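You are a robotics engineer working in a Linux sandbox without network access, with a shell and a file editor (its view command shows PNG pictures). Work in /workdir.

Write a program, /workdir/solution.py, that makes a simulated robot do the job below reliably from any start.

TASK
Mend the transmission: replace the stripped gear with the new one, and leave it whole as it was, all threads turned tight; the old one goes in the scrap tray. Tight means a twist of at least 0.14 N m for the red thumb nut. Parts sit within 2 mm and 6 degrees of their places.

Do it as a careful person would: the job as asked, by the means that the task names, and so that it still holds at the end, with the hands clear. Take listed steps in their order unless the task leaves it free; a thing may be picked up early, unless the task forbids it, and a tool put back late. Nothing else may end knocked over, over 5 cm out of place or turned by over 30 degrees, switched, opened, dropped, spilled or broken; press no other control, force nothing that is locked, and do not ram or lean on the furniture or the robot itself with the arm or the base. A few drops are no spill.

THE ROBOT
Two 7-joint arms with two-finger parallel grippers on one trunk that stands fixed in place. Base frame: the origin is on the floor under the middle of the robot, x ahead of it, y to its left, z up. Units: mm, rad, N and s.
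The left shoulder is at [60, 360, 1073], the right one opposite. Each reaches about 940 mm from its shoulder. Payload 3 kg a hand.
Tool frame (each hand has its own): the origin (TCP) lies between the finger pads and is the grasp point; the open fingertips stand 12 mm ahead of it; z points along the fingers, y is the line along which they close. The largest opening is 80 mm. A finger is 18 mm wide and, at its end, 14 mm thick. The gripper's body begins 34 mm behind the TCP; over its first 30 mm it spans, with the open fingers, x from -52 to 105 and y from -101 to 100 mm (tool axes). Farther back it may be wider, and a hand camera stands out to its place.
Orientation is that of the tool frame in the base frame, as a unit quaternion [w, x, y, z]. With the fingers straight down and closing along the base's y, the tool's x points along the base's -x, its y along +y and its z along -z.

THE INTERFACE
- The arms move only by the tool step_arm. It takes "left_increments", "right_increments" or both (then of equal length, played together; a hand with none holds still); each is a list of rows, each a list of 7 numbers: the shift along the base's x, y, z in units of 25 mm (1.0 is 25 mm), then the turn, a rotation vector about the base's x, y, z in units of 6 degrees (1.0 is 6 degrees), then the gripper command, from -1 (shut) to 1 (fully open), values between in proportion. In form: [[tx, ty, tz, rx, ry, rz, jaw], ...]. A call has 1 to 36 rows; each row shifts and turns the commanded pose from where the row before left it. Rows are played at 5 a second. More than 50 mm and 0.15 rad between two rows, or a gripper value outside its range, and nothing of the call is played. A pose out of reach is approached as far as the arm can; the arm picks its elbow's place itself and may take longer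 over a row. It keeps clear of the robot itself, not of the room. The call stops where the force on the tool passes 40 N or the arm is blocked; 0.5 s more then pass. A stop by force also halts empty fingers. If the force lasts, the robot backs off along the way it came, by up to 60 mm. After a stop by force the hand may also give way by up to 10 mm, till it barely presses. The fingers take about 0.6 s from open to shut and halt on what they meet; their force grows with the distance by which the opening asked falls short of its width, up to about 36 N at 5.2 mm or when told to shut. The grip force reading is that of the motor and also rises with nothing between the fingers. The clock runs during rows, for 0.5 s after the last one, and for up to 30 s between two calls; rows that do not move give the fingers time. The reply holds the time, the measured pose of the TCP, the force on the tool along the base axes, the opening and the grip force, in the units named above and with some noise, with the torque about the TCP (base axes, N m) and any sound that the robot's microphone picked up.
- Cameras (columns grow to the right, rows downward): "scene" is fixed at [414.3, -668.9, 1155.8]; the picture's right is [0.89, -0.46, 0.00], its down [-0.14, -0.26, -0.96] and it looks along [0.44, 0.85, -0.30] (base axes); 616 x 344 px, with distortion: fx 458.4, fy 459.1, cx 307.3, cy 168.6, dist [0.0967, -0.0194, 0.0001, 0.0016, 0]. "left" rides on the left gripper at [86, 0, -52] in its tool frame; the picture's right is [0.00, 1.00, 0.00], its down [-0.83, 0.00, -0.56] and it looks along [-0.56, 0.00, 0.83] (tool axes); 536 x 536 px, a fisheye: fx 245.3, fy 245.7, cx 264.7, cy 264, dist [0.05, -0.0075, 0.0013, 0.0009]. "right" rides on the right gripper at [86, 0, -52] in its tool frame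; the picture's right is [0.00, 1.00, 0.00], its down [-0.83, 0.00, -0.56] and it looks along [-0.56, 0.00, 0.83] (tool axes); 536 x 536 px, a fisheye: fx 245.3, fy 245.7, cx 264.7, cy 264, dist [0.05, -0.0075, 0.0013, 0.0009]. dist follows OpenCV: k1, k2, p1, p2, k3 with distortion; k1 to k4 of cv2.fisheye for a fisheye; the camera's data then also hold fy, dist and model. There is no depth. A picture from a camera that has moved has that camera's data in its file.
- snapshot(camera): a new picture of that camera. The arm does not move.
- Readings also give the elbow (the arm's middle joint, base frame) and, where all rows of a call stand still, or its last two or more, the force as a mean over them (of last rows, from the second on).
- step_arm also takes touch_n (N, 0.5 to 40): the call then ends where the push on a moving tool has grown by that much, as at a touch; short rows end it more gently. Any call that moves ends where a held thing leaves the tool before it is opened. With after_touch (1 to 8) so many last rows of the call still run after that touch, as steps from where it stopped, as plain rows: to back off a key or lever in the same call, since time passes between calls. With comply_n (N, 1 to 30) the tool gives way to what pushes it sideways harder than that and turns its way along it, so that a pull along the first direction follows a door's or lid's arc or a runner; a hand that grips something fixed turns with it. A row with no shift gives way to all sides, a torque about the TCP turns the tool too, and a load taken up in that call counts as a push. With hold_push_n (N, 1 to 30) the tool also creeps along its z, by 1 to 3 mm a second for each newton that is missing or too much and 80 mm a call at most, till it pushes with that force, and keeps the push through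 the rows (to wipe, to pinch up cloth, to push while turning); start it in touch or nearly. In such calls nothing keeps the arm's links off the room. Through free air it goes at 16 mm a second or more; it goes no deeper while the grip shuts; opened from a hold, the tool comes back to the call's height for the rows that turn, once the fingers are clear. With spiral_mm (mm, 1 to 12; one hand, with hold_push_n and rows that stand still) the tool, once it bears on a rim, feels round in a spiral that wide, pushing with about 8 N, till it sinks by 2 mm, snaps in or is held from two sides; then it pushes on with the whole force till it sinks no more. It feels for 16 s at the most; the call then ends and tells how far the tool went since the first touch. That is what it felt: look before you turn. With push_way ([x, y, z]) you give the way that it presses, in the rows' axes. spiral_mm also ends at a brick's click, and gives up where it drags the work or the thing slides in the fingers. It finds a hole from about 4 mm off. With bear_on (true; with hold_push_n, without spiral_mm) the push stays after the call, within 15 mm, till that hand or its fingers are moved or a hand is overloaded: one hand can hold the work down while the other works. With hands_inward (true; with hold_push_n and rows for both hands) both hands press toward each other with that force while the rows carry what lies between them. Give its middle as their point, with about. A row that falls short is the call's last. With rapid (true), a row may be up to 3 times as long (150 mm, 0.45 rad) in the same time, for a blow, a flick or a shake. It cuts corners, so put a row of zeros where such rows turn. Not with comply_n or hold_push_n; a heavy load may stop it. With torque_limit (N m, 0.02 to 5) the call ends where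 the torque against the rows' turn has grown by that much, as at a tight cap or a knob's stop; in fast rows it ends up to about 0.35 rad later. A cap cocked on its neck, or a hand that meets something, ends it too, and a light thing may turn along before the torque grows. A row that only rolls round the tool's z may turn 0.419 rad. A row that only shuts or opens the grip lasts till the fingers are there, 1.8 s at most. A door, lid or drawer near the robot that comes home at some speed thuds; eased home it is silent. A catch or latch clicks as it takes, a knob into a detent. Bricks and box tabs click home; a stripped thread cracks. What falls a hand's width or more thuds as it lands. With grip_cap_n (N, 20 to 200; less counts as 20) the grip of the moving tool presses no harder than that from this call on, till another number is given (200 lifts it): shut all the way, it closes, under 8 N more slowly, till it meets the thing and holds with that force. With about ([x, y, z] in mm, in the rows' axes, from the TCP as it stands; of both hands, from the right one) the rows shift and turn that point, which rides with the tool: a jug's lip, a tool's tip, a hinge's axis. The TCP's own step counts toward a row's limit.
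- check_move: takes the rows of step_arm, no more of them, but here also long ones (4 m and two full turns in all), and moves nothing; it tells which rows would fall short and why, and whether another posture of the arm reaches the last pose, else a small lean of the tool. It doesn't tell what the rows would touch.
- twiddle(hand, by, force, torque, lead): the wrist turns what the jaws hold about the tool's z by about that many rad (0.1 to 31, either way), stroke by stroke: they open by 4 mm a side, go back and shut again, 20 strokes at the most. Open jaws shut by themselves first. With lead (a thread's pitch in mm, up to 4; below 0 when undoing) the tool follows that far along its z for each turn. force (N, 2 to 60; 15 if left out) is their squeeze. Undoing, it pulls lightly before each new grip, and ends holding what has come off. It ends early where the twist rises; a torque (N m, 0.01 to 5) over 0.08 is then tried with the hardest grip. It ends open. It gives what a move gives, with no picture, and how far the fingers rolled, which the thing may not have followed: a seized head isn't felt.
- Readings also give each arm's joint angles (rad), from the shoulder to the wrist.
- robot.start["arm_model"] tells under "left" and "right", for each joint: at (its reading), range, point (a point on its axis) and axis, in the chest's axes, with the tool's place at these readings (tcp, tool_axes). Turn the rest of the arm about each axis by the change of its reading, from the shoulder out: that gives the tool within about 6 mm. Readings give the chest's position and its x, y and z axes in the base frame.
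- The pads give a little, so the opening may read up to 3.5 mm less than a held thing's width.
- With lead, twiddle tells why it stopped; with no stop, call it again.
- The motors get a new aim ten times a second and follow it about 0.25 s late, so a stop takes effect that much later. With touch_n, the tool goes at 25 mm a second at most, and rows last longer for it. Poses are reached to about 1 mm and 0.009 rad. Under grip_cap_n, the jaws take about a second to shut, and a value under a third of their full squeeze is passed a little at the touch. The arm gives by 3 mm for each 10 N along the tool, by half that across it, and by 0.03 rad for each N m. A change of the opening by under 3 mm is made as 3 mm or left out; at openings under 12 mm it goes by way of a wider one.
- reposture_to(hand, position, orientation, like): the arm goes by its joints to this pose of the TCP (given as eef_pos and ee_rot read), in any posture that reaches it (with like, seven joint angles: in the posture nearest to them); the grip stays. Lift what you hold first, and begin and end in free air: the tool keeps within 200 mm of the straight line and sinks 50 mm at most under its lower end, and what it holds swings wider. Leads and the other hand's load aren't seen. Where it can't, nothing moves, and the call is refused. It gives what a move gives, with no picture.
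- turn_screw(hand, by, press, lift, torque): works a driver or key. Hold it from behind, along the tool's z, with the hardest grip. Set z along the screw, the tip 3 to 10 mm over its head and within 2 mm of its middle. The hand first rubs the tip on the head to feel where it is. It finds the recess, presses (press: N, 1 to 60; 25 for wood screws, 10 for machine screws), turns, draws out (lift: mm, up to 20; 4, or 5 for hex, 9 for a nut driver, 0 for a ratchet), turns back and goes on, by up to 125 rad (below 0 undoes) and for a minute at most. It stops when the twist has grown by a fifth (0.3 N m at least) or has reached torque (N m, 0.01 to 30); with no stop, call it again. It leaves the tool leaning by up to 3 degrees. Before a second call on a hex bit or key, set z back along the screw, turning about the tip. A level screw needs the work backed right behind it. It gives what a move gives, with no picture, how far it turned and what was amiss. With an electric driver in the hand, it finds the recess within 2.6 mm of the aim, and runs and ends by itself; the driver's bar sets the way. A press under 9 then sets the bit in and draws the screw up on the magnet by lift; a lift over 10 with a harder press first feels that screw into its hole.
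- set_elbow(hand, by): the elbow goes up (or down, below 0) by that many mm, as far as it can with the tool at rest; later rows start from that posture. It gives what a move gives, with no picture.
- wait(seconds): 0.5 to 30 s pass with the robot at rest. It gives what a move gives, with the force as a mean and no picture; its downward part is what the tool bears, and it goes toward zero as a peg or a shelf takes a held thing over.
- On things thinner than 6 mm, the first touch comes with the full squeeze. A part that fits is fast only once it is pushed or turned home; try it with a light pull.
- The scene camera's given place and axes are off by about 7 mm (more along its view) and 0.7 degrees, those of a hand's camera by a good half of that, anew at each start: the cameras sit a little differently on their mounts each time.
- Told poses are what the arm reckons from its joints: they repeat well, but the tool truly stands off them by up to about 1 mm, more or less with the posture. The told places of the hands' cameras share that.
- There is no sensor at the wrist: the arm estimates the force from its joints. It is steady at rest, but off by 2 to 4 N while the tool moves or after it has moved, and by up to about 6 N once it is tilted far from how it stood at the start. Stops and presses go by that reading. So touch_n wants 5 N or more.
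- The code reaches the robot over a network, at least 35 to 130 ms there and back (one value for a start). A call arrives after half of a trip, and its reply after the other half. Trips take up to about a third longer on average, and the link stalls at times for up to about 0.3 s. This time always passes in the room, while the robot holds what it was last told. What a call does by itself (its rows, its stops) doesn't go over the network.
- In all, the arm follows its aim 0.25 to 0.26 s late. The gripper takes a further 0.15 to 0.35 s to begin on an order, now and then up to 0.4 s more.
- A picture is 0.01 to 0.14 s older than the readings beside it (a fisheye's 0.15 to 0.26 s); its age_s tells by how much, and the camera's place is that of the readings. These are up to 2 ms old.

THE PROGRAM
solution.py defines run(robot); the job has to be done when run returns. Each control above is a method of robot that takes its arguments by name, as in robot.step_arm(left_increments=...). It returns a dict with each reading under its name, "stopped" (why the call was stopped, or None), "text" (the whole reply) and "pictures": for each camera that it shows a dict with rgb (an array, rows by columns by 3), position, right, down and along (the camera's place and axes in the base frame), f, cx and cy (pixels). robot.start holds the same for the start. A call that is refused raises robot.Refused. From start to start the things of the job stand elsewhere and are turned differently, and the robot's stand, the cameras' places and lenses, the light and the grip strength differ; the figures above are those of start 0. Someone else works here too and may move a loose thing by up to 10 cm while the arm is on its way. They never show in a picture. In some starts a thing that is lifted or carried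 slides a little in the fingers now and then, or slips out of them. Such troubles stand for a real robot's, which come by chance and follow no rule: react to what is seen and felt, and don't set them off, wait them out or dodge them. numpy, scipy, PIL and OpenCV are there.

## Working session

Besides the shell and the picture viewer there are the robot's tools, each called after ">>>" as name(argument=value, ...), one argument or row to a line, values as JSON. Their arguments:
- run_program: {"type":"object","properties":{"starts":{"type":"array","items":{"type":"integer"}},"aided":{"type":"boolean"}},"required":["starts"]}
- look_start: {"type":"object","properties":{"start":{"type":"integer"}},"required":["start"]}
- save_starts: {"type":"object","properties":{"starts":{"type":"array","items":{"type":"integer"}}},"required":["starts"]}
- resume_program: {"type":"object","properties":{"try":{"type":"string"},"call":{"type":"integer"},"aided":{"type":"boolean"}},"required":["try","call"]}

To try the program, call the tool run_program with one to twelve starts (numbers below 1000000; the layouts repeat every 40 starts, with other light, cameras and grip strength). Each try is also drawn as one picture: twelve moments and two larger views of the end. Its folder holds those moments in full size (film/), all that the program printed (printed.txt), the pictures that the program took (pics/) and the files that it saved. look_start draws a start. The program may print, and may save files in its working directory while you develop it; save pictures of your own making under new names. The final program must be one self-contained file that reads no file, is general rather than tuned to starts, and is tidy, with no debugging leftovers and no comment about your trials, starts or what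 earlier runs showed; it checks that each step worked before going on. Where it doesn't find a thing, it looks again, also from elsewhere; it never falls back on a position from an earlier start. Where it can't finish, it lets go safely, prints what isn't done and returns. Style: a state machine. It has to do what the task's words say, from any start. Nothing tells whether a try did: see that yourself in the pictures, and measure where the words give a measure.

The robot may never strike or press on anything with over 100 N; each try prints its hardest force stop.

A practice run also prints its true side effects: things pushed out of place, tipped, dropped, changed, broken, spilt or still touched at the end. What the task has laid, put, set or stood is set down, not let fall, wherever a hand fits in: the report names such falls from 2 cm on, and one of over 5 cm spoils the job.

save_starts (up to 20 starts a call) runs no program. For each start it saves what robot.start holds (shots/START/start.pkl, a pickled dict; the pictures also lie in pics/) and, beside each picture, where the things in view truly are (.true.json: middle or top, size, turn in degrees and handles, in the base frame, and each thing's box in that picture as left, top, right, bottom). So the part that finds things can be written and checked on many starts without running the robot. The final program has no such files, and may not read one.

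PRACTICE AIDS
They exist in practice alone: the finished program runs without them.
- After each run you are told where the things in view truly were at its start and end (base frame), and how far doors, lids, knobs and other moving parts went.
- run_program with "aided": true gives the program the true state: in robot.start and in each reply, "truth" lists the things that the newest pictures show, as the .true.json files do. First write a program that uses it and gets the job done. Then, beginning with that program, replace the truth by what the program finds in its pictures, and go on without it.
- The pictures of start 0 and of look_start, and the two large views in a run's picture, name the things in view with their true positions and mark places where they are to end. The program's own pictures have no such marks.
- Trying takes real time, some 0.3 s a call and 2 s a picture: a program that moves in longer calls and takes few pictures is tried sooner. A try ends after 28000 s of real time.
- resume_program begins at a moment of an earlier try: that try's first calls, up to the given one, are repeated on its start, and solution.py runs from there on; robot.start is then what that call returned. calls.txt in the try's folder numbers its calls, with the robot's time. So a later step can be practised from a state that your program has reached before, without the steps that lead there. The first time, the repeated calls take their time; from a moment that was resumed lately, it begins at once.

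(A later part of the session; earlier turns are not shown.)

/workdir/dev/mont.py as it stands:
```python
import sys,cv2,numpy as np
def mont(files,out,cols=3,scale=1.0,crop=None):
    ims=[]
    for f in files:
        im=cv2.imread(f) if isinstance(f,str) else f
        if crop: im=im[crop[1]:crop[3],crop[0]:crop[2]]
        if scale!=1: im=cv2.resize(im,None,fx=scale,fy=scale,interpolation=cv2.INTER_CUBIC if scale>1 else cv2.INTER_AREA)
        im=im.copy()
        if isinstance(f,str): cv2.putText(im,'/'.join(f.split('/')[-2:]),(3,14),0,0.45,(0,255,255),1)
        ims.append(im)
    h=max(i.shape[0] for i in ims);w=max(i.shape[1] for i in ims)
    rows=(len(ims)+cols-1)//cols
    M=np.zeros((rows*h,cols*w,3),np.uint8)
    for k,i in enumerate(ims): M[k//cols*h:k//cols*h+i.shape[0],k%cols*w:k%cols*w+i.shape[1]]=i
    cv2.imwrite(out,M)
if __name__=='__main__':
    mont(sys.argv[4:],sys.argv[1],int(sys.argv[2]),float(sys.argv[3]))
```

```bash
cd /workdir && ls dev && wc -l dev/*.py && cat dev/p1_geom.py dev/p2_shapes.py dev/p3_view.py
```

```text
aided.py
base.py
cams.pkl
dims.py
e1.py
e10.py
e11.py
e12.py
e13.py
e14.py
e15.py
e2.py
e3.py
e4.py
e5.py
e6.py
e7.py
e8.py
e9.py
fix0.pkl
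lib.py
lst.py
mont.py
p1_geom.py
p2_shapes.py
p3_view.py
t1.py
t2.py
t3.py
t4.py
v0.py
v1.py
  256 dev/aided.py
   61 dev/base.py
   71 dev/dims.py
   19 dev/e1.py
   14 dev/e10.py
   17 dev/e11.py
   23 dev/e12.py
   30 dev/e13.py
   16 dev/e14.py
   15 dev/e15.py
   23 dev/e2.py
   17 dev/e3.py
   23 dev/e4.py
   21 dev/e5.py
   13 dev/e6.py
   16 dev/e7.py
   28 dev/e8.py
   22 dev/e9.py
   31 dev/lib.py
   15 dev/lst.py
   17 dev/mont.py
   95 dev/p1_geom.py
   64 dev/p2_shapes.py
  189 dev/p3_view.py
   43 dev/t1.py
   17 dev/t2.py
    9 dev/t3.py
   11 dev/t4.py
   39 dev/v0.py
   52 dev/v1.py
 1267 total
"""Mends the transmission: swaps the stripped gear for the new one and rebuilds it.

Lengths are in mm and yaws in degrees, in the base frame. A thing's pose is
(x, y, z, yaw), where x, y is its axis and z its underside.
"""
from dataclasses import dataclass

import cv2
import numpy as np
from scipy.ndimage import gaussian_filter1d
from scipy.optimize import least_squares
from scipy.spatial.transform import Rotation

UP = np.array([0.0, 0.0, 1.0])
FINGERS_DOWN = Rotation.from_quat([0, 1, 0, 0])


# ------------------------------------------------------------------ geometry

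def wrap(angle, period=360.0):
    return (angle + period / 2) % period - period / 2


def turned(vectors, yaw):
    """The vectors (2D or 3D), turned about the vertical."""
    vectors = np.asarray(vectors, float)
    c, s = np.cos(np.radians(yaw)), np.sin(np.radians(yaw))
    x, y = vectors[..., 0], vectors[..., 1]
    parts = [c * x - s * y, s * x + c * y]
    if vectors.shape[-1] == 3:
        parts.append(vectors[..., 2] + 0 * parts[0])
    return np.stack(parts, -1)


def placed(points, pose):
    """A model's points in the base frame, for one pose or an array of poses."""
    pose = np.asarray(pose, float)[..., None, :]
    return turned(points, pose[..., 3]) + pose[..., :3]


def unit(vectors):
    return vectors / (np.linalg.norm(vectors, axis=-1, keepdims=True) + 1e-12)


def gap(a, b):
    """Level distance between two places."""
    return float(np.hypot(a[0] - b[0], a[1] - b[1]))


def outline(discs, step):
    """Points and outward normals round the hull of discs (x, y, r), given anticlockwise."""
    discs = np.array(discs, float)
    if len(discs) == 1:
        count = max(12, round(2 * np.pi * discs[0, 2] / step))
        normals = turned([1, 0], np.arange(count) * 360 / count)
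        return discs[0, :2] + discs[0, 2] * normals, normals
    following = np.roll(discs, -1, 0)
    sides = following - discs
    bearings = np.degrees(np.arctan2(sides[:, 1], sides[:, 0])
                          - np.arccos(-sides[:, 2] / np.hypot(sides[:, 0], sides[:, 1])))
    points, normals = [], []
    for here, there, before, bearing in zip(discs, following, np.roll(bearings, 1), bearings):
        sweep = (bearing - before) % 360
        count = round(np.radians(sweep) * here[2] / step)
        arc = turned([1, 0], before + sweep * (np.arange(count) + 0.5) / max(count, 1))
        normal = turned([1, 0], bearing)
        a, b = here[:2] + here[2] * normal, there[:2] + there[2] * normal
        count = max(1, round(gap(a, b) / step))
        points += [here[:2] + here[2] * arc, a + np.outer((np.arange(count) + 0.5) / count, b - a)]
        normals += [arc, np.tile(normal, (count, 1))]
    return np.concatenate(points), np.concatenate(normals)


def disc(radius, x=0.0, y=0.0):
    return [(x, y, radius)]


def oblong(half_x, half_y, corner, y=0.0):
    return [(i * (half_x - corner), y + j * (half_y - corner), corner)
            for i, j in ((1, -1), (1, 1), (-1, 1), (-1, -1))]


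def hexagon(across_flats):
    return [(*turned([across_flats / 3 ** 0.5, 0], angle), 0) for angle in range(0, 360, 60)]


COMPASS = turned([1, 0], np.arange(0, 360, 15))


def outside(points, discs):
    """How far level points lie outside the hull of the discs; negative inside."""
    discs = np.array(discs, float)
    support = (COMPASS @ discs[:, :2].T + discs[:, 2]).max(1)
    return (points[..., :2] @ COMPASS.T - support).max(-1)


# -------------------------------------------------------------------- shapes

ANY, PURPLE, RED, MAT, DARK = (0, 0, 0), (0.6, -1.2, 0.6), (1, -1, 0), (-1, 1, 0), (-0.4, -0.4, -0.2)
FAR, ALL, NEAR = -1, 0, 1


@dataclass
class Edge:
    """A level outline: its height, the side on which it shows, and how its inside differs."""
    discs: list
    z: float
    side: int = ALL
    tint: tuple = ANY
    step: float = 2.0
    blur: float = 1.0


class Shape:
    """What a thing looks like: its edges, and the upright solids (discs, low, high) that hide."""

    def __init__(self, edges, solids=()):
        self.edges, self.solids = list(edges), list(solids)
        outlines = [outline(edge.discs, edge.step) for edge in edges]
        self.owner = np.repeat(np.arange(len(edges)), [len(points) for points, _ in outlines])
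        z, self.side, self.tints, self.blur = (
            np.array([getattr(edge, field) for edge in edges], float)[self.owner]
            for field in ('z', 'side', 'tint', 'blur'))
        self.points = np.c_[np.concatenate([points for points, _ in outlines]), z]
        self.normals = np.c_[np.concatenate([normals for _, normals in outlines]), 0 * z]


BOARD_HALF = (150, 280)
BOARD = Shape([Edge(oblong(*BOARD_HALF, 0), -0.7, FAR, MAT, step=10)])

DECK = [(0, 0, 37.8), (0, -34, 23.1)]
BASE = oblong(37.5, 63.6, 10.5, y=1.7)
HOUSING = disc(30.2, y=27.5)
TRANSMISSION = Shape(
    [Edge(DECK, 50.3, NEAR, PURPLE), Edge(DECK, 53.7, FAR, PURPLE),
     Edge(BASE, 4, FAR, step=3), Edge(BASE, 4, NEAR, step=3),
     Edge(HOUSING, 49, FAR, DARK, step=3), Edge(HOUSING, 4, NEAR, DARK, step=3),
     *[Edge(disc(2.5, x, y), 4.7, ALL, DARK) for x in (-30, 30) for y in (-53.3, 57.3)]],
    [(DECK, 49, 54), (HOUSING, 4, 49), (disc(30), 4, 49), (disc(20, y=-33), 4, 49),
     (disc(10, y=-33), 54, 74), (disc(19), 62, 66)])
NUT = Shape(
    [Edge(disc(10.8), 13.6, FAR, RED, step=1.2), Edge(disc(10.8), 4.7, NEAR, RED, step=1.2),
     Edge(disc(6.5), 0.5, NEAR, RED, step=1.2), Edge(disc(3.2), 14, ALL, DARK, step=1.2)],
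    [(disc(10.6), 4, 14)])
PLATE = Shape(
    [Edge(disc(19), 3, FAR), Edge(disc(19), 0, NEAR),
     Edge(disc(9), 12, ALL, step=1.5), Edge(disc(3.2), 12, ALL, DARK, step=1.2)],
    [(disc(18.6), 0, 3), (disc(8.6), 3, 12)])
GEAR = Shape(
    [Edge(disc(27), 8, FAR, blur=2.2), Edge(disc(27), 0, NEAR, blur=2.2),
     Edge(hexagon(17.1), 8, ALL, step=1.0)],
    [(disc(25.5), 0, 8)])
SKIRT = [(0, 0, 33.5), (0, -33.3, 19.8)]
HOOD = Shape(
    [Edge(SKIRT, 0, NEAR), Edge(SKIRT, 0, FAR), Edge(SKIRT, 30, NEAR), Edge(SKIRT, 30, FAR),
     Edge(disc(17), 30, NEAR), Edge(disc(17), 30, FAR), Edge(disc(17), 52.5, NEAR), Edge(disc(17), 52.5, FAR)])
TRAY = Shape(
    [Edge(oblong(55, 55, 8), 24, FAR, RED, step=4), Edge(oblong(55, 55, 8), 0, NEAR, RED, step=4)],
    [(oblong(54, 54, 8), 0, 24)])

# -------------------------------------------------------------------- vision

class View:
    """A picture of a hand camera, with the places of the camera and of its hand."""

    def __init__(self, picture, tcp, attitude, opening, correction):
        self.rgb = np.asarray(picture['rgb'], np.float32)
        axes = np.array([picture['right'], picture['down'], picture['along']], float).T
        self.told_axes = Rotation.from_matrix(axes).as_matrix()
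        self.told_place = np.array(picture['position'], float)
        self.focal = np.array([picture['f'], picture['fy']])
        self.centre = np.array([picture['cx'], picture['cy']])
        self.lens = np.r_[picture['dist'][::-1], 1.0]
        self.tcp, self.attitude, self.opening = tcp, attitude, opening
        self.correct(correction)

    def correct(self, correction):
        """Shifts (mm) and turns (degrees) the camera from its told place, in its own axes."""
        self.place = self.told_place + self.told_axes @ correction[:3]
        self.axes = self.told_axes @ Rotation.from_rotvec(correction[3:6], degrees=True).as_matrix()
        return self

    def project(self, points):
        local = (points - self.place) @ self.axes
        radial = np.hypot(local[..., 0], local[..., 1]) + 1e-9
        angle = np.arctan2(radial, local[..., 2])
        scale = angle * np.polyval(self.lens, angle * angle) / radial
        return local[..., :2] * scale[..., None] * self.focal + self.centre

    def at_height(self, pixels, z):
        """Where the pixels' rays meet a level plane."""
        flat = (pixels - self.centre) / self.focal
        radial = np.linalg.norm(flat, axis=-1, keepdims=True) + 1e-9
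        angle = radial
        for _ in range(6):
            angle = radial / np.polyval(self.lens, angle * angle)
        rays = np.concatenate([flat * np.sin(angle) / radial, np.cos(angle)], -1) @ self.axes.T
        return self.place + rays * (z - self.place[2]) / np.minimum(rays[..., 2:], -1e-3)

    def sample(self, pixels, image=None):
        image = self.rgb if image is None else image
        rows = pixels.reshape(-1, pixels.shape[-2], 2).astype(np.float32)
        blocks = [cv2.remap(image, rows[i:i + 30000], None, cv2.INTER_LINEAR)
                  for i in range(0, len(rows), 30000)]
        return np.concatenate(blocks).reshape(pixels.shape[:-1] + image.shape[2:])

    def shows(self, points, things=()):
        """Which points are in the picture and not hidden by the hand or by (shape, pose) things."""
        pixels = self.project(points)
        seen = np.linalg.norm(pixels - self.centre, axis=-1) < 272
        seen &= ((pixels > 6) & (pixels < np.array(self.rgb.shape[1::-1]) - 7)).all(-1)
        to_tool = self.attitude.as_matrix()
        eye = (self.place - self.tcp) @ to_tool
        sight = (points - self.place) @ to_tool + 1e-9
        half = self.opening / 2
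        boxes = [((-52, -101, -120), (37, 101, -32))]
        for side in (1, -1):
            boxes += [((-10, side * (half - 0.5), -11), (10, side * (half + 16), 13)),
                      ((-12, side * (half + 5), -36), (12, side * (half + 50), -5))]
        for corners in np.array(boxes, float):
            a, b = (corners[0] - eye) / sight, (corners[1] - eye) / sight
            enter, leave = np.minimum(a, b).max(-1), np.maximum(a, b).min(-1)
            seen &= (enter > leave) | (enter > 1) | (leave < 0)
        for shape, pose in things:
            local = turned(points - pose[:3], -pose[3])
            sight = turned(self.place - pose[:3], -pose[3]) - local
            slope = sight / np.maximum(sight[..., 2:], 1e-3)
            for discs, low, high in shape.solids:
                for level in np.linspace(low, high, 2 + int((high - low) / 8)):
                    rise = level - local[..., 2]
                    seen &= (rise < 0.8) | (outside(local + slope * rise[..., None], discs) > 0.3)
        return seen


class Trace:
    """The edges of a shape that a view shows when the shape stands about at a pose."""

    def __init__(self, view, shape, pose, others=(), thinning=1):
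        self.view = view
        points = placed(shape.points, pose)
        facing = (turned(shape.normals, pose[3]) * unit(view.place - points)).sum(1)
        keep = (shape.side * facing > 0.05) | (shape.side == 0)
        keep &= view.shows(points, [(shape, np.asarray(pose, float)), *others])
        self.index = np.flatnonzero(keep)[::thinning]
        self.points, self.normals = shape.points[self.index], shape.normals[self.index]
        self.tints, self.blur = shape.tints[self.index], shape.blur[self.index]
        self.found = self.across = self.strength = None

    def frame(self, pose):
        """The edges' pixels, with unit steps across (outward) and along them."""
        points = placed(self.points, pose)
        normals = turned(self.normals, pose[3])
        pixels = self.view.project(points)
        along = unit(self.view.project(points + 0.3 * np.cross(UP, normals)) - pixels)
        across = along[:, ::-1] * (-1, 1)
        outward = self.view.project(points + 0.3 * normals) - pixels
        return pixels, across * np.sign((outward * across).sum(1))[:, None], along

    def contrast(self, step, brightness):
        """How strongly colour steps (inside less outside; edges on the last axis but one) count."""
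        tinted = (step * self.tints).sum(-1)
        plain = np.sqrt((step * step).mean(-1))
        return np.where(self.tints.any(1), tinted, plain) / (brightness + 25)

    def rate(self, poses, width):
        """The share of the edges that the picture bears out, for each of some nearby poses."""
        if len(self.index) < 8:
            return np.zeros(len(poses))
        image = cv2.GaussianBlur(self.view.rgb, (0, 0), 0.6 * width)
        across = self.frame(np.median(poses, 0))[1] * width
        pixels = self.view.project(placed(self.points, poses))
        inner = self.view.sample(pixels - across, image)
        outer = self.view.sample(pixels + across, image)
        return np.tanh(self.contrast(inner - outer, (inner + outer).mean(-1) / 2) / 0.12).mean(1)

    def measure(self, pose, reach):
        """Looks for each edge up to reach pixels to either side of where the pose puts it."""
        if not len(self.index):
            self.found, self.across, self.strength = np.zeros((0, 2)), np.zeros((0, 2)), np.zeros(0)
            return
        pixels, across, along = self.frame(pose)
        offsets = np.arange(-reach - 4, reach + 4.1, 0.5)
        lines = pixels + offsets[:, None, None] * across
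        profile = np.mean([self.view.sample(lines + k * self.blur[:, None] * along)
                           for k in np.linspace(-1.6, 1.6, 7)], 0)
        step = np.empty_like(profile)
        for blur in np.unique(self.blur):
            chosen = self.blur == blur
            step[:, chosen] = -5 * blur * gaussian_filter1d(profile[:, chosen], 1.8 * blur, 0, 1)
        score = self.contrast(step, profile.mean((0, 2)))
        peaks = (score[1:-1] >= score[:-2]) & (score[1:-1] >= score[2:])
        nearness = np.clip(1 - 0.5 * (offsets[1:-1] / reach) ** 2, 0, 1) * (abs(offsets[1:-1]) <= reach)
        merit = np.where(peaks, score[1:-1], 0) * nearness[:, None]
        best, each = merit.argmax(0) + 1, np.arange(len(pixels))
        a, b, c = score[best - 1, each], score[best, each], score[best + 1, each]
        shift = offsets[best] + np.clip(0.25 * (a - c) / np.minimum(a - 2 * b + c, -1e-9), -0.5, 0.5)
        self.found, self.across = pixels + shift[:, None] * across, across
        self.strength = np.where(merit.max(0) > 0, np.clip((b - 0.02) / 0.08, 0, 1), 0)

    def misses(self, pose):
        """How many pixels the measured edges lie from the shape's."""
        pixels = self.view.project(placed(self.points, pose))
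        return ((self.found - pixels) * self.across).sum(1) / self.blur

    def residuals(self, pose):
        misses = self.misses(pose)
        return np.sign(misses) * np.sqrt(self.strength * np.log1p((misses / 0.6) ** 2))


def fit(views, shape, pose, spread, others=(), reaches=(4, 2.5, 2)):
    """Refines a pose that is known to within spread. Gives it and the share of edges that agree."""
    start = pose = np.array(pose, float)
    for reach in reaches:
        traces = [Trace(view, shape, pose, others) for view in views]
        if sum(len(trace.index) for trace in traces) < 12:
            return start, 0.0
        for trace in traces:
            trace.measure(pose, reach)
        pose = least_squares(
            lambda p: np.concatenate([t.residuals(p) for t in traces] + [(p - start) / spread]),
            pose, max_nfev=15).x
    agree = np.concatenate([(abs(t.misses(pose)) < 0.8) & (t.strength > 0.15) for t in traces])
    return pose, float(agree.mean())


def calibrate(views, board):
    """Finds the camera's correction, and the board's place, from the board's edges in the views."""
    def unpack(values):
        return values[:6], np.array([values[6], values[7], board[2], values[8]])

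    def residuals(values):
        correction, pose = unpack(values)
        for view in views:
            view.correct(correction)
        return np.concatenate([t.residuals(pose) for t in traces] + [correction / ([4] * 3 + [0.08] * 3)])

    values = np.r_[np.zeros(6), board[0], board[1], board[3]]
    for reach in (16, 6, 3):
        correction, pose = unpack(values)
        traces = [Trace(view.correct(correction), BOARD, pose) for view in views]
        for trace in traces:
            trace.measure(pose, reach)
            trace.blur = trace.blur * reach / 3
        values = least_squares(residuals, values, max_nfev=30).x
    correction, pose = unpack(values)
    misses = residuals(values)[:-6]
    strong = np.concatenate([t.strength for t in traces]) > 0.3
    return correction, pose, float(np.mean(strong & (abs(misses) < 1)))
```

```bash
cd /workdir && cat dev/aided.py && cat dev/lib.py
```

```text
import numpy as np, cv2, pickle, traceback
from scipy.spatial.transform import Rotation as Rot
DOWN = Rot.from_quat([0, 1, 0, 0])
UP = np.array([0., 0., 1.])
def wrap(a, period=360.0): return (a + period / 2) % period - period / 2
def attitude(yaw, lean=(0, 0, 0)):
    return Rot.from_rotvec(lean) * Rot.from_euler('z', yaw, degrees=True) * DOWN
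class Trouble(Exception): pass
class Link:
    def __init__(s, robot): s.robot = robot; s.last = robot.start; s.n = 0; s.log = []; s.T = {}
    def call(s, name, **k):
        s.last = getattr(s.robot, name)(**k); s.n += 1
        if s.last.get('heard'): print('   HEARD', s.last['heard'], 't', s.last['time'], 'call', s.n)
        return s.last
class Arm:
    def __init__(s, link, side):
        s.link = link; s.side = side; s.sign = 1 if side == 'right' else -1; s.jaw = 1.0
        m = link.robot.start['arm_model'][side]
        s.shoulder = np.array(link.robot.start['chest position']) + m['point'][0]
        s.lim = np.degrees(m['range'][6])
    def read(s, k): return np.array(s.link.last[s.side + '_' + k], float)
    @property
    def pos(s): return s.read('eef_pos')
    @property
    def rot(s): return Rot.from_quat(np.roll(s.read('ee_rot'), -1))
    @property
    def width(s): return float(s.read('gripper_width'))
    @property
    def lean(s):
        z = s.rot.apply(UP); ax = np.cross(-UP, z); n = np.linalg.norm(ax)
        return ax * (np.arcsin(min(n, 1)) / n) if n > 1e-9 else ax
    def az(s, p): return np.degrees(np.arctan2(p[1] - s.shoulder[1], p[0] - s.shoulder[0]))
    @property
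    def yaw(s):
        y = (Rot.from_rotvec(-s.lean) * s.rot * DOWN.inv()).as_rotvec(degrees=True)[2]
        g = s.az(s.pos) - s.sign * np.degrees(s.read('joint angles')[6])
        return g + wrap(y - g)
    def span(s, p):
        a, b = sorted(s.az(p) - s.sign * s.lim); return a + 25, b - 25
    def need(s, p):
        d = np.array(p) - s.shoulder; r = np.hypot(*d[:2])
        for t in np.radians(np.arange(0, 41)):
            w = np.hypot(r - 207 * np.sin(t) - 88 * np.cos(t), d[2] + 207 * np.cos(t) - 88 * np.sin(t))
            if w < 715: break
        return t
    def lean_for(s, p):
        a = np.radians(s.az(p)); return s.need(p) * np.array([np.sin(a), -np.cos(a), 0])
    def play(s, rows, **k):
        for i in range(0, len(rows), 36):
            r = s.link.call('step_arm', **{s.side + '_increments': [[float(v) for v in row] for row in rows[i:i + 36]]}, **k)
            if r['stopped']: return r['stopped']
    def move(s, p=None, yaw=None, lean=(0, 0, 0), v=30, w=0.13, hold=0, **k):
        p0, y0, l0 = s.pos, s.yaw, s.lean
        p = p0 if p is None else np.array(p, float); yaw = y0 if yaw is None else yaw; lean = np.array(lean, float)
        n = max(1, int(np.ceil(max(np.linalg.norm(p - p0) / v, (abs(np.radians(yaw - y0)) + np.linalg.norm(lean - l0)) / w))))
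        R = [attitude(y0 + (yaw - y0) * i / n, l0 + (lean - l0) * i / n) for i in range(n + 1)]
        rows = [[*((p - p0) / n / 25), *((R[i + 1] * R[i].inv()).as_rotvec(degrees=True) / 6), s.jaw] for i in range(n)]
        st = s.play(rows + [[0] * 6 + [s.jaw]] * hold, **k)
        e = s.pos - p
        if (not st and np.linalg.norm(e) > 2) or (st and 'touch_n' not in k): print('   MOVE', s.side, np.round(p, 1), 'err', np.round(e, 1), st, 'reach' in s.link.last['text'])
        return st
    def settle(s, p, yaw, lean=(0, 0, 0), tol=0.25):
        for i in range(3):
            if np.linalg.norm((s.pos - p)[:2]) < tol and abs(s.pos[2] - p[2]) < 0.7 and abs(s.yaw - yaw) < .6: break
            s.move(p, yaw, lean, v=8)
    def jaws(s, w, rows=1, **k):
        s.jaw = w / 40 - 1; s.play([[0] * 6 + [s.jaw]] * rows, **k); return s.width
    def travel(s, p, yaw, z, lean=(0, 0, 0), v=30):
        p = np.array(p, float)
        if s.pos[2] < z - 2: s.move([*s.pos[:2], z], lean=s.lean, v=15)
        s.move([*p[:2], max(z, p[2])], yaw, lean, v=v)
        if p[2] < z: s.move(p, yaw, lean, v=20)
NAMES = dict(hood='clear gear hood', nut='red thumb nut', plate='pressure plate', old='stripped gear', new='new gear', tray='scrap tray', box='transmission')
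# height, rise of tcp over bottom, seat, opening, width
PART = dict(hood=(52.5, 45, 54, 56, 34), nut=(14, 13, 86, 42, 21), plate=(12, 16.5, 74, 40, 17.2), old=(8, 13, 66, 70, 54), new=(8, 13, 66, 70, 54))
class Job:
    def __init__(s, robot):
        s.link = Link(robot); s.arms = {k: Arm(s.link, k) for k in ('left', 'right')}; s.T = {}; s.log = []; s.Z = 748.
        s.upd(robot.start, 'start')
    def upd(s, r, tag):
        for t in r.get('truth') or []:
            for k, n in NAMES.items():
                if t['name'] == n:
                    if k in s.T and k != getattr(s, 'held', None):
                        d = np.array(t['centre']) - s.T[k]['centre']
                        if np.linalg.norm(d) > 3.1: print('   MOVED', k, d, 'yaw', s.T[k]['yaw'], t['yaw'], 'tilt', t['tilt'], 'at', tag, s.link.last['time'], 'call', s.link.n)
                    s.T[k] = t
    def look(s, a, tag):
        s.link.call('wait', seconds=0.5) if 0 else None
        st = s.link.last
        r = s.link.robot.snapshot(camera=a.side); s.link.n += 1
        pic = dict(r['pictures'][a.side]); name = '%03d_%s' % (len(s.log), tag)
        cv2.imwrite(name + '.png', pic.pop('rgb')[:, :, ::-1])
        s.upd(r, tag)
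        s.log.append(dict(name=name, side=a.side, pic=pic, pos=a.pos, quat=a.rot.as_quat(), width=a.width, yaw=a.yaw, q=a.read('joint angles'), T=dict(s.T), seen=[t['name'] for t in r.get('truth') or []], call=s.link.n, keys=list(r)))
        pickle.dump(s.log, open('log.pkl', 'wb'))
    def c(s, k): return np.array(s.T[k]['centre'], float)
    def N(s):
        y = np.radians(s.T['box']['yaw'] + 90); return s.c('box')[:2] - 2 * np.array([-np.sin(y), np.cos(y)])
    def where(s, k):
        t = s.T[k]; xy = np.array(t['centre'][:2], float)
        if k == 'hood':
            y = np.radians(t['yaw'] + 90); xy += 10 * np.array([-np.sin(y), np.cos(y)])
        return np.array([*xy, t['foot_top_z'][0]])
    def inhand(s, a, k, tag):
        s.look(a, tag + '_' + k)
        d = a.rot.inv().apply(s.where(k) - a.pos)
        print('  inhand', tag, k, np.round(d, 1), 'dyaw', round(wrap(s.T[k]['yaw'] - a.yaw), 1), 'tilt', s.T[k]['tilt'], 'w', a.width, 't', s.link.last['time'], 'call', s.link.n)
        if abs(a.width - PART[k][4]) > 3: raise Trouble('lost ' + k)
        return a.rot.apply(d)
    def near(s, a, p, want, period=360):
        lo, hi = a.span(p); c = [y for y in want + period * np.arange(-12, 13) if lo <= y <= hi]
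        return min(c, key=lambda y: abs(y - want))
    def use(s, a):
        o = s.arms['left' if a.side == 'right' else 'right']
        rest = np.array([470., -o.sign * 400, 1050])
        if np.linalg.norm(o.pos - rest) > 20: o.travel(rest, 0, 960, v=40)
        if not getattr(a, 'cal', 0):
            a.cal = 1
            N = s.N(); d = N - a.shoulder[:2]; r = np.linalg.norm(d)
            c = a.shoulder[:2] + d / r * min(r, 770)
            lo, hi = a.span(c); ys = np.linspace(lo + 3, hi - 3, 4)[::a.sign]
            a.travel([*c, 1000], 0, 1000); s.look(a, 'calA')
            for i, y in enumerate(ys):
                a.move([*c, 910], y, hold=1); s.look(a, 'cal%d' % i)
            a.move([*c, 910], 0, hold=1); s.look(a, 'cal4')
            # touch the board
            t = np.array([N[0] - 105, np.clip(a.shoulder[1], N[1] - 60, N[1] + 60)]) + (0, 0)
            if not getattr(s, 'touched', 0):
                s.touched = 1
                a.travel([*t, 775], 0, 910); s.look(a, 'touch')
                st = a.move([*t, 750], 0, v=2, touch_n=5); print('  touch', a.side, a.pos, a.read('ft_force'), st and st[:30])
                a.move([*t, 800], 0)
    def pick(s, a, k, yaw):
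        h, rise, seat, op, w = PART[k]
        s.use(a); a.jaw = op / 40 - 1
        for i in range(3):
            p = s.where(k) + rise * UP; yaw = s.near(a, p, yaw, 180)
            a.travel(p + 42 * UP, yaw, 900); s.look(a, 'over_' + k)
            if np.linalg.norm(s.where(k) + rise * UP - p) < 3: break
        p = s.where(k) + rise * UP
        a.move(p + 18 * UP, yaw, v=12); a.settle(p + 18 * UP, yaw); s.look(a, 'near_' + k)
        st = a.move(p, yaw, v=4, touch_n=8)
        if st: print('  blocked', k, a.pos - p)
        a.settle(p, yaw)
    def close(s, a, k):
        s.held = k
        a.jaws(0, 2, grip_cap_n=25 if k == 'hood' else 200)
        s.inhand(a, k, 'grip')
    def lift(s, a, k):
        p = a.pos; a.move(p + 25 * UP, v=5); s.inhand(a, k, 'lift')
        a.move([*p[:2], 905 if k == 'hood' else 880], v=15); s.inhand(a, k, 'up')
    def setdown(s, a, k, xy, yaw, floor=0, lean=(0, 0, 0)):
        h, rise, seat, op, w = PART[k]
        p = np.array([*xy, s.Z + floor + rise]); z = 905 if k == 'hood' else 880
        a.travel([*xy, z], yaw, z, lean, v=20); d = s.inhand(a, k, 'carried')
        a.move(p + 22 * UP, yaw, lean, v=15); s.inhand(a, k, 'low')
        st = a.move(p - 6 * UP, yaw, lean, v=2.5, touch_n=5)
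        print('  set', k, np.round(a.pos - p, 1), bool(st))
        a.jaws(w + 9, 1); s.look(a, 'let_' + k); s.held = None
        a.move(a.pos + 45 * UP, yaw, lean, v=10); s.look(a, 'left_' + k)
        print('  lies', k, s.T[k]['centre'], s.T[k]['yaw'], s.T[k]['tilt'])
    def mount(s, a, k, yaw_of):
        h, rise, seat, op, w = PART[k]
        entry = 848 + 4 if k != 'hood' else 852
        N = s.N(); d = s.where(k) - a.pos
        yaw = yaw_of()
        a.travel([*N, max(entry + rise + 12, 880)], yaw, 905 if k == 'hood' else 880, v=20); d = s.inhand(a, k, 'above'); yaw = yaw_of()
        zs = s.Z + seat - d[2] + (6 if k == 'nut' else 0)
        first = dict(hood=812, nut=849, plate=849, new=828)[k] - d[2]
        for i in range(3):
            p = np.array([*(s.N() - d[:2]), first]); a.move(p, yaw, v=6, touch_n=8); a.settle(p, yaw); d = s.inhand(a, k, 'entry'); 
            p = np.array([*(s.N() - d[:2]), first]); a.settle(p, yaw)
            st = a.move([*p[:2], zs - 3], yaw, v=1.5, touch_n=7)
            short = a.pos[2] - zs
            print('  insert', k, 'short', round(short, 1), 'err', np.round(a.pos[:2] - p[:2], 1), a.read('ft_force'), bool(st))
            if short < (3.7 if k == 'hood' else 2): break
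            if k != 'hood':
                a.play([[0] * 6 + [a.jaw]] * 2, hold_push_n=9, spiral_mm=2.5)
                print('  spiral', round(a.pos[2] - zs, 1), np.round(a.pos[:2] - p[:2], 1), s.link.last['stopped'], s.link.last['text'].split('\n')[-1][:200]); s.inhand(a, k, 'spiral')
                if a.pos[2] - zs < 2: break
        else: raise Trouble('no seat ' + k)
    def release(s, a, k):
        a.jaws(PART[k][4] + 14, 1); s.look(a, 'let_' + k); s.held = None
        a.move([*a.pos[:2], 895], v=12); s.look(a, 'left_' + k)
        print('  mounted', k, s.where(k) - [*s.N(), 0], wrap(s.T[k]['yaw'] - s.T['box']['yaw']), s.T[k]['tilt'], 'box', s.T['box']['centre'], s.T['box']['yaw'])
    def best(s, p): return min(s.arms.values(), key=lambda a: np.hypot(*(np.array(p[:2]) - a.shoulder[:2])) - a.sign)
    def run(s):
        s.run1()
    def run1(s):
        for a in s.arms.values():
            if 'box' not in s.T or 'new' not in s.T or 'tray' not in s.T:
                a.travel([640, -a.sign * 150, 1000], 0, 1000); s.look(a, 'find')
        N = s.N(); m = s.best(N); print('main', m.side, N)
        s.use(m)
        s.pick(m, 'hood', 0); s.close(m, 'hood'); s.lift(m, 'hood'); N = s.N()
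        g = m.sign; s.setdown(m, 'hood', N + (-98, -115 * g), 0)
        for y in (60, -60): m.travel([*(N + (-98, -115 * g)), 850], y, 850); s.look(m, 'hoodview')
        s.pick(m, 'nut', 0); s.held = 'nut'
        for i in range(6):
            r = s.link.call('twiddle', hand=m.side, by=-31, force=25, lead=-1.0); s.upd(r, 'tw')
            print('  twiddle', r.get('fingers rolled'), r['stopped'], m.pos, m.width, r['time'])
            if r['stopped']: break
            m.jaw = m.width / 40 - 1; s.look(m, 'undoing')
        m.jaw = -1; s.inhand(m, 'nut', 'off'); m.jaws(0, 1, grip_cap_n=200); s.lift(m, 'nut')
        s.setdown(m, 'nut', s.N() + (-105, 25 * g), 0)
        s.pick(m, 'plate', 0); s.close(m, 'plate'); s.lift(m, 'plate'); s.setdown(m, 'plate', s.N() + (-105, 85 * g), 0)
        s.pick(m, 'old', m.sign * 90); s.close(m, 'old'); s.lift(m, 'old')
        a = m; t = s.c('tray'); b = s.best(t)
        relay = s.N() + (-105, 155 * g)
        if b is not m and m.need([*t[:2], 770]) > 0.15:
            s.setdown(m, 'old', relay, 0); a = b
            s.pick(a, 'old', 0); s.close(a, 'old'); s.lift(a, 'old')
        for i in range(3):
            t = s.c('tray'); lean = a.lean_for([*t[:2], 765]); yaw = a.az(t) if np.linalg.norm(lean) else 0
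            a.travel([*t[:2], 880], yaw, 880, lean, v=20); s.inhand(a, 'old', 'tray')
            if np.linalg.norm(t - s.c('tray')) < 3: break
        s.setdown(a, 'old', t[:2], yaw, 4, lean); print('  tray', s.T['tray']['centre'], s.T['tray']['yaw'])
        a = s.best(s.c('new'))
        s.pick(a, 'new', a.sign * 90); s.close(a, 'new'); s.lift(a, 'new')
        if a.need([*s.N(), 830]) > 0:
            s.setdown(a, 'new', relay, 0); a = m
            s.pick(a, 'new', 0); s.close(a, 'new'); s.lift(a, 'new')
        s.mount(a, 'new', lambda: a.sign * 90 + wrap(a.yaw + s.T['box']['yaw'] - s.T['new']['yaw'] - a.sign * 90, 60)); s.release(a, 'new')
        s.pick(m, 'plate', 0); s.close(m, 'plate'); s.lift(m, 'plate'); s.mount(m, 'plate', lambda: 0); s.release(m, 'plate')
        s.pick(m, 'nut', 0); s.close(m, 'nut'); s.lift(m, 'nut'); s.mount(m, 'nut', lambda: 0)
        for i in range(6):
            r = s.link.call('twiddle', hand=m.side, by=31, force=20, lead=1.0, torque=0.2); s.upd(r, 'tw')
            m.jaw = m.width / 40 - 1; s.look(m, 'doing')
            print('  twiddle', r.get('fingers rolled'), r['stopped'], m.pos, m.width, r['time'], s.T['nut']['centre'], wrap(s.T['nut']['yaw'] - s.T['box']['yaw']))
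            if r['stopped']: break
        s.held = None
        p = np.array([*s.N(), 846.]); m.move(p, m.sign * 45 + 40)
        for i in range(7):
            m.settle(p, m.yaw); m.jaws(0, 2, grip_cap_n=200)
            m.play([[0, 0, 0, 0, 0, -4 / 6, -1]] * 3, hold_push_n=10); t1 = m.read('torque')[2]
            m.jaws(29, 1); t0 = m.read('torque')[2]; s.upd(s.link.last, 'tight'); m.play([[0, 0, 7 / 25, 0, 0, 0, m.jaw]])
            print('  tighten', round(t1 - t0, 2), t1, t0, wrap(s.T['nut']['yaw'] - s.T['box']['yaw']), s.T['box']['yaw'], m.pos)
            if abs(t1 - t0) > 0.2: break
        m.jaws(42); m.move([*m.pos[:2], 895], v=12); s.look(m, 'left_nut')
        s.pick(m, 'hood', 0); s.close(m, 'hood'); s.lift(m, 'hood')
        s.mount(m, 'hood', lambda: wrap(m.yaw + s.T['box']['yaw'] - s.T['hood']['yaw']))
        z = m.pos[2]; m.play([[0] * 6 + [m.jaw]] * 8, hold_push_n=26); print('  push', round(m.pos[2] - z, 1), m.read('ft_force'))
        m.play([[0, 0, 4 / 25, 0, 0, 0, m.jaw]] * 3); print('  eased', round(m.pos[2] - z, 1), m.read('ft_force'))
        s.release(m, 'hood')
        m.move([*(m.pos[:2] - (60, 0)), 960], 0); s.look(m, 'end')
        print('DONE', s.link.last['time'], s.link.n)
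def run(robot):
    j = Job(robot)
    try: j.run()
    except Trouble as e:
        print('TROUBLE', e, j.link.last['time'])
        for a in j.arms.values():
            if a.pos[2] < 1000:
                a.jaws(80); a.move([*a.pos[:2], 930]); j.look(a, 'trouble'); a.move([*j.N(), 930], 0); j.look(a, 'trouble')
        for k, t in j.T.items(): print('  ', k, t['centre'], t['yaw'], t['tilt'])
import sys,pickle,glob
for f in('p1_geom','p2_shapes','p3_view'): exec(open('/workdir/dev/%s.py'%f).read(),globals())
sys.path.insert(0,'/workdir/dev')
from mont import mont
np.set_printoptions(suppress=True,linewidth=200,precision=2)
RUNS=sorted(glob.glob('runs/02[01]_*'))
def load(run):
    L=pickle.load(open(run+'/log.pkl','rb'))
    for e in L: e['file']=run+'/'+e['name']+'.png'; e['tag']=e['name'][4:]; e['run']=run
    return L
FIX=pickle.load(open('dev/fix0.pkl','rb'))
def view(e,fix=None):
    p=dict(e['pic']); p['rgb']=cv2.imread(e['file'])[:,:,::-1]
    return View(p,e['pos'],Rotation.from_quat(e['quat']),e['width'],FIX[e['run']][e['side']] if fix is None else fix)
def true(e,k):
    t=e['T'][k];y=wrap(t['yaw']+90);c=np.array(t['centre'][:2],float)+turned([0,dict(box=-2,hood=10).get(k,0)],y)
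    z=t['centre'][2]-dict(box=49,hood=26,nut=7,plate=6,old=4,new=4,tray=12)[k]
    return np.array([*c,z,y])
SH=lambda:dict(box=TRANSMISSION,nut=NUT,plate=PLATE,old=GEAR,new=GEAR,hood=HOOD,tray=TRAY)
def scene(e,but): return [(s,true(e,k)) for k,s in SH().items() if k!=but and k in e['T'] and k!='tray']
def show(img,g=.7): return np.clip(255*(np.clip(img,0,255)/255)**g,0,255).astype(np.uint8)[:,:,::-1].copy()
def draw(v,shape,pose,others=(),half=70,zoom=3,reach=2.5,c=None):
    t=Trace(v,shape,pose,others);t.measure(pose,reach);p=v.project(placed(t.points,pose))
    c=(p.mean(0) if c is None else np.array(c)).astype(int)
    M=np.float32([[zoom,0,zoom*(half-c[0])],[0,zoom,zoom*(half-c[1])]])
    im=cv2.warpAffine(show(v.rgb),M,(int(2*half*zoom),)*2,flags=cv2.INTER_CUBIC)
    for a,b,s in zip(p,t.found,t.strength):
        cv2.circle(im,tuple(((a-c+half)*zoom*8).astype(int)),8,(0,255,0),-1,cv2.LINE_AA,3)
        if s>.15 and np.linalg.norm(a-b)>.8: cv2.circle(im,tuple(((b-c+half)*zoom*8).astype(int)),8,(0,0,255),-1,cv2.LINE_AA,3)
    return im
NAME = dict(hood='clear gear hood', nut='red thumb nut', plate='pressure plate', old='stripped gear', new='new gear', tray='scrap tray', box='transmission')
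```

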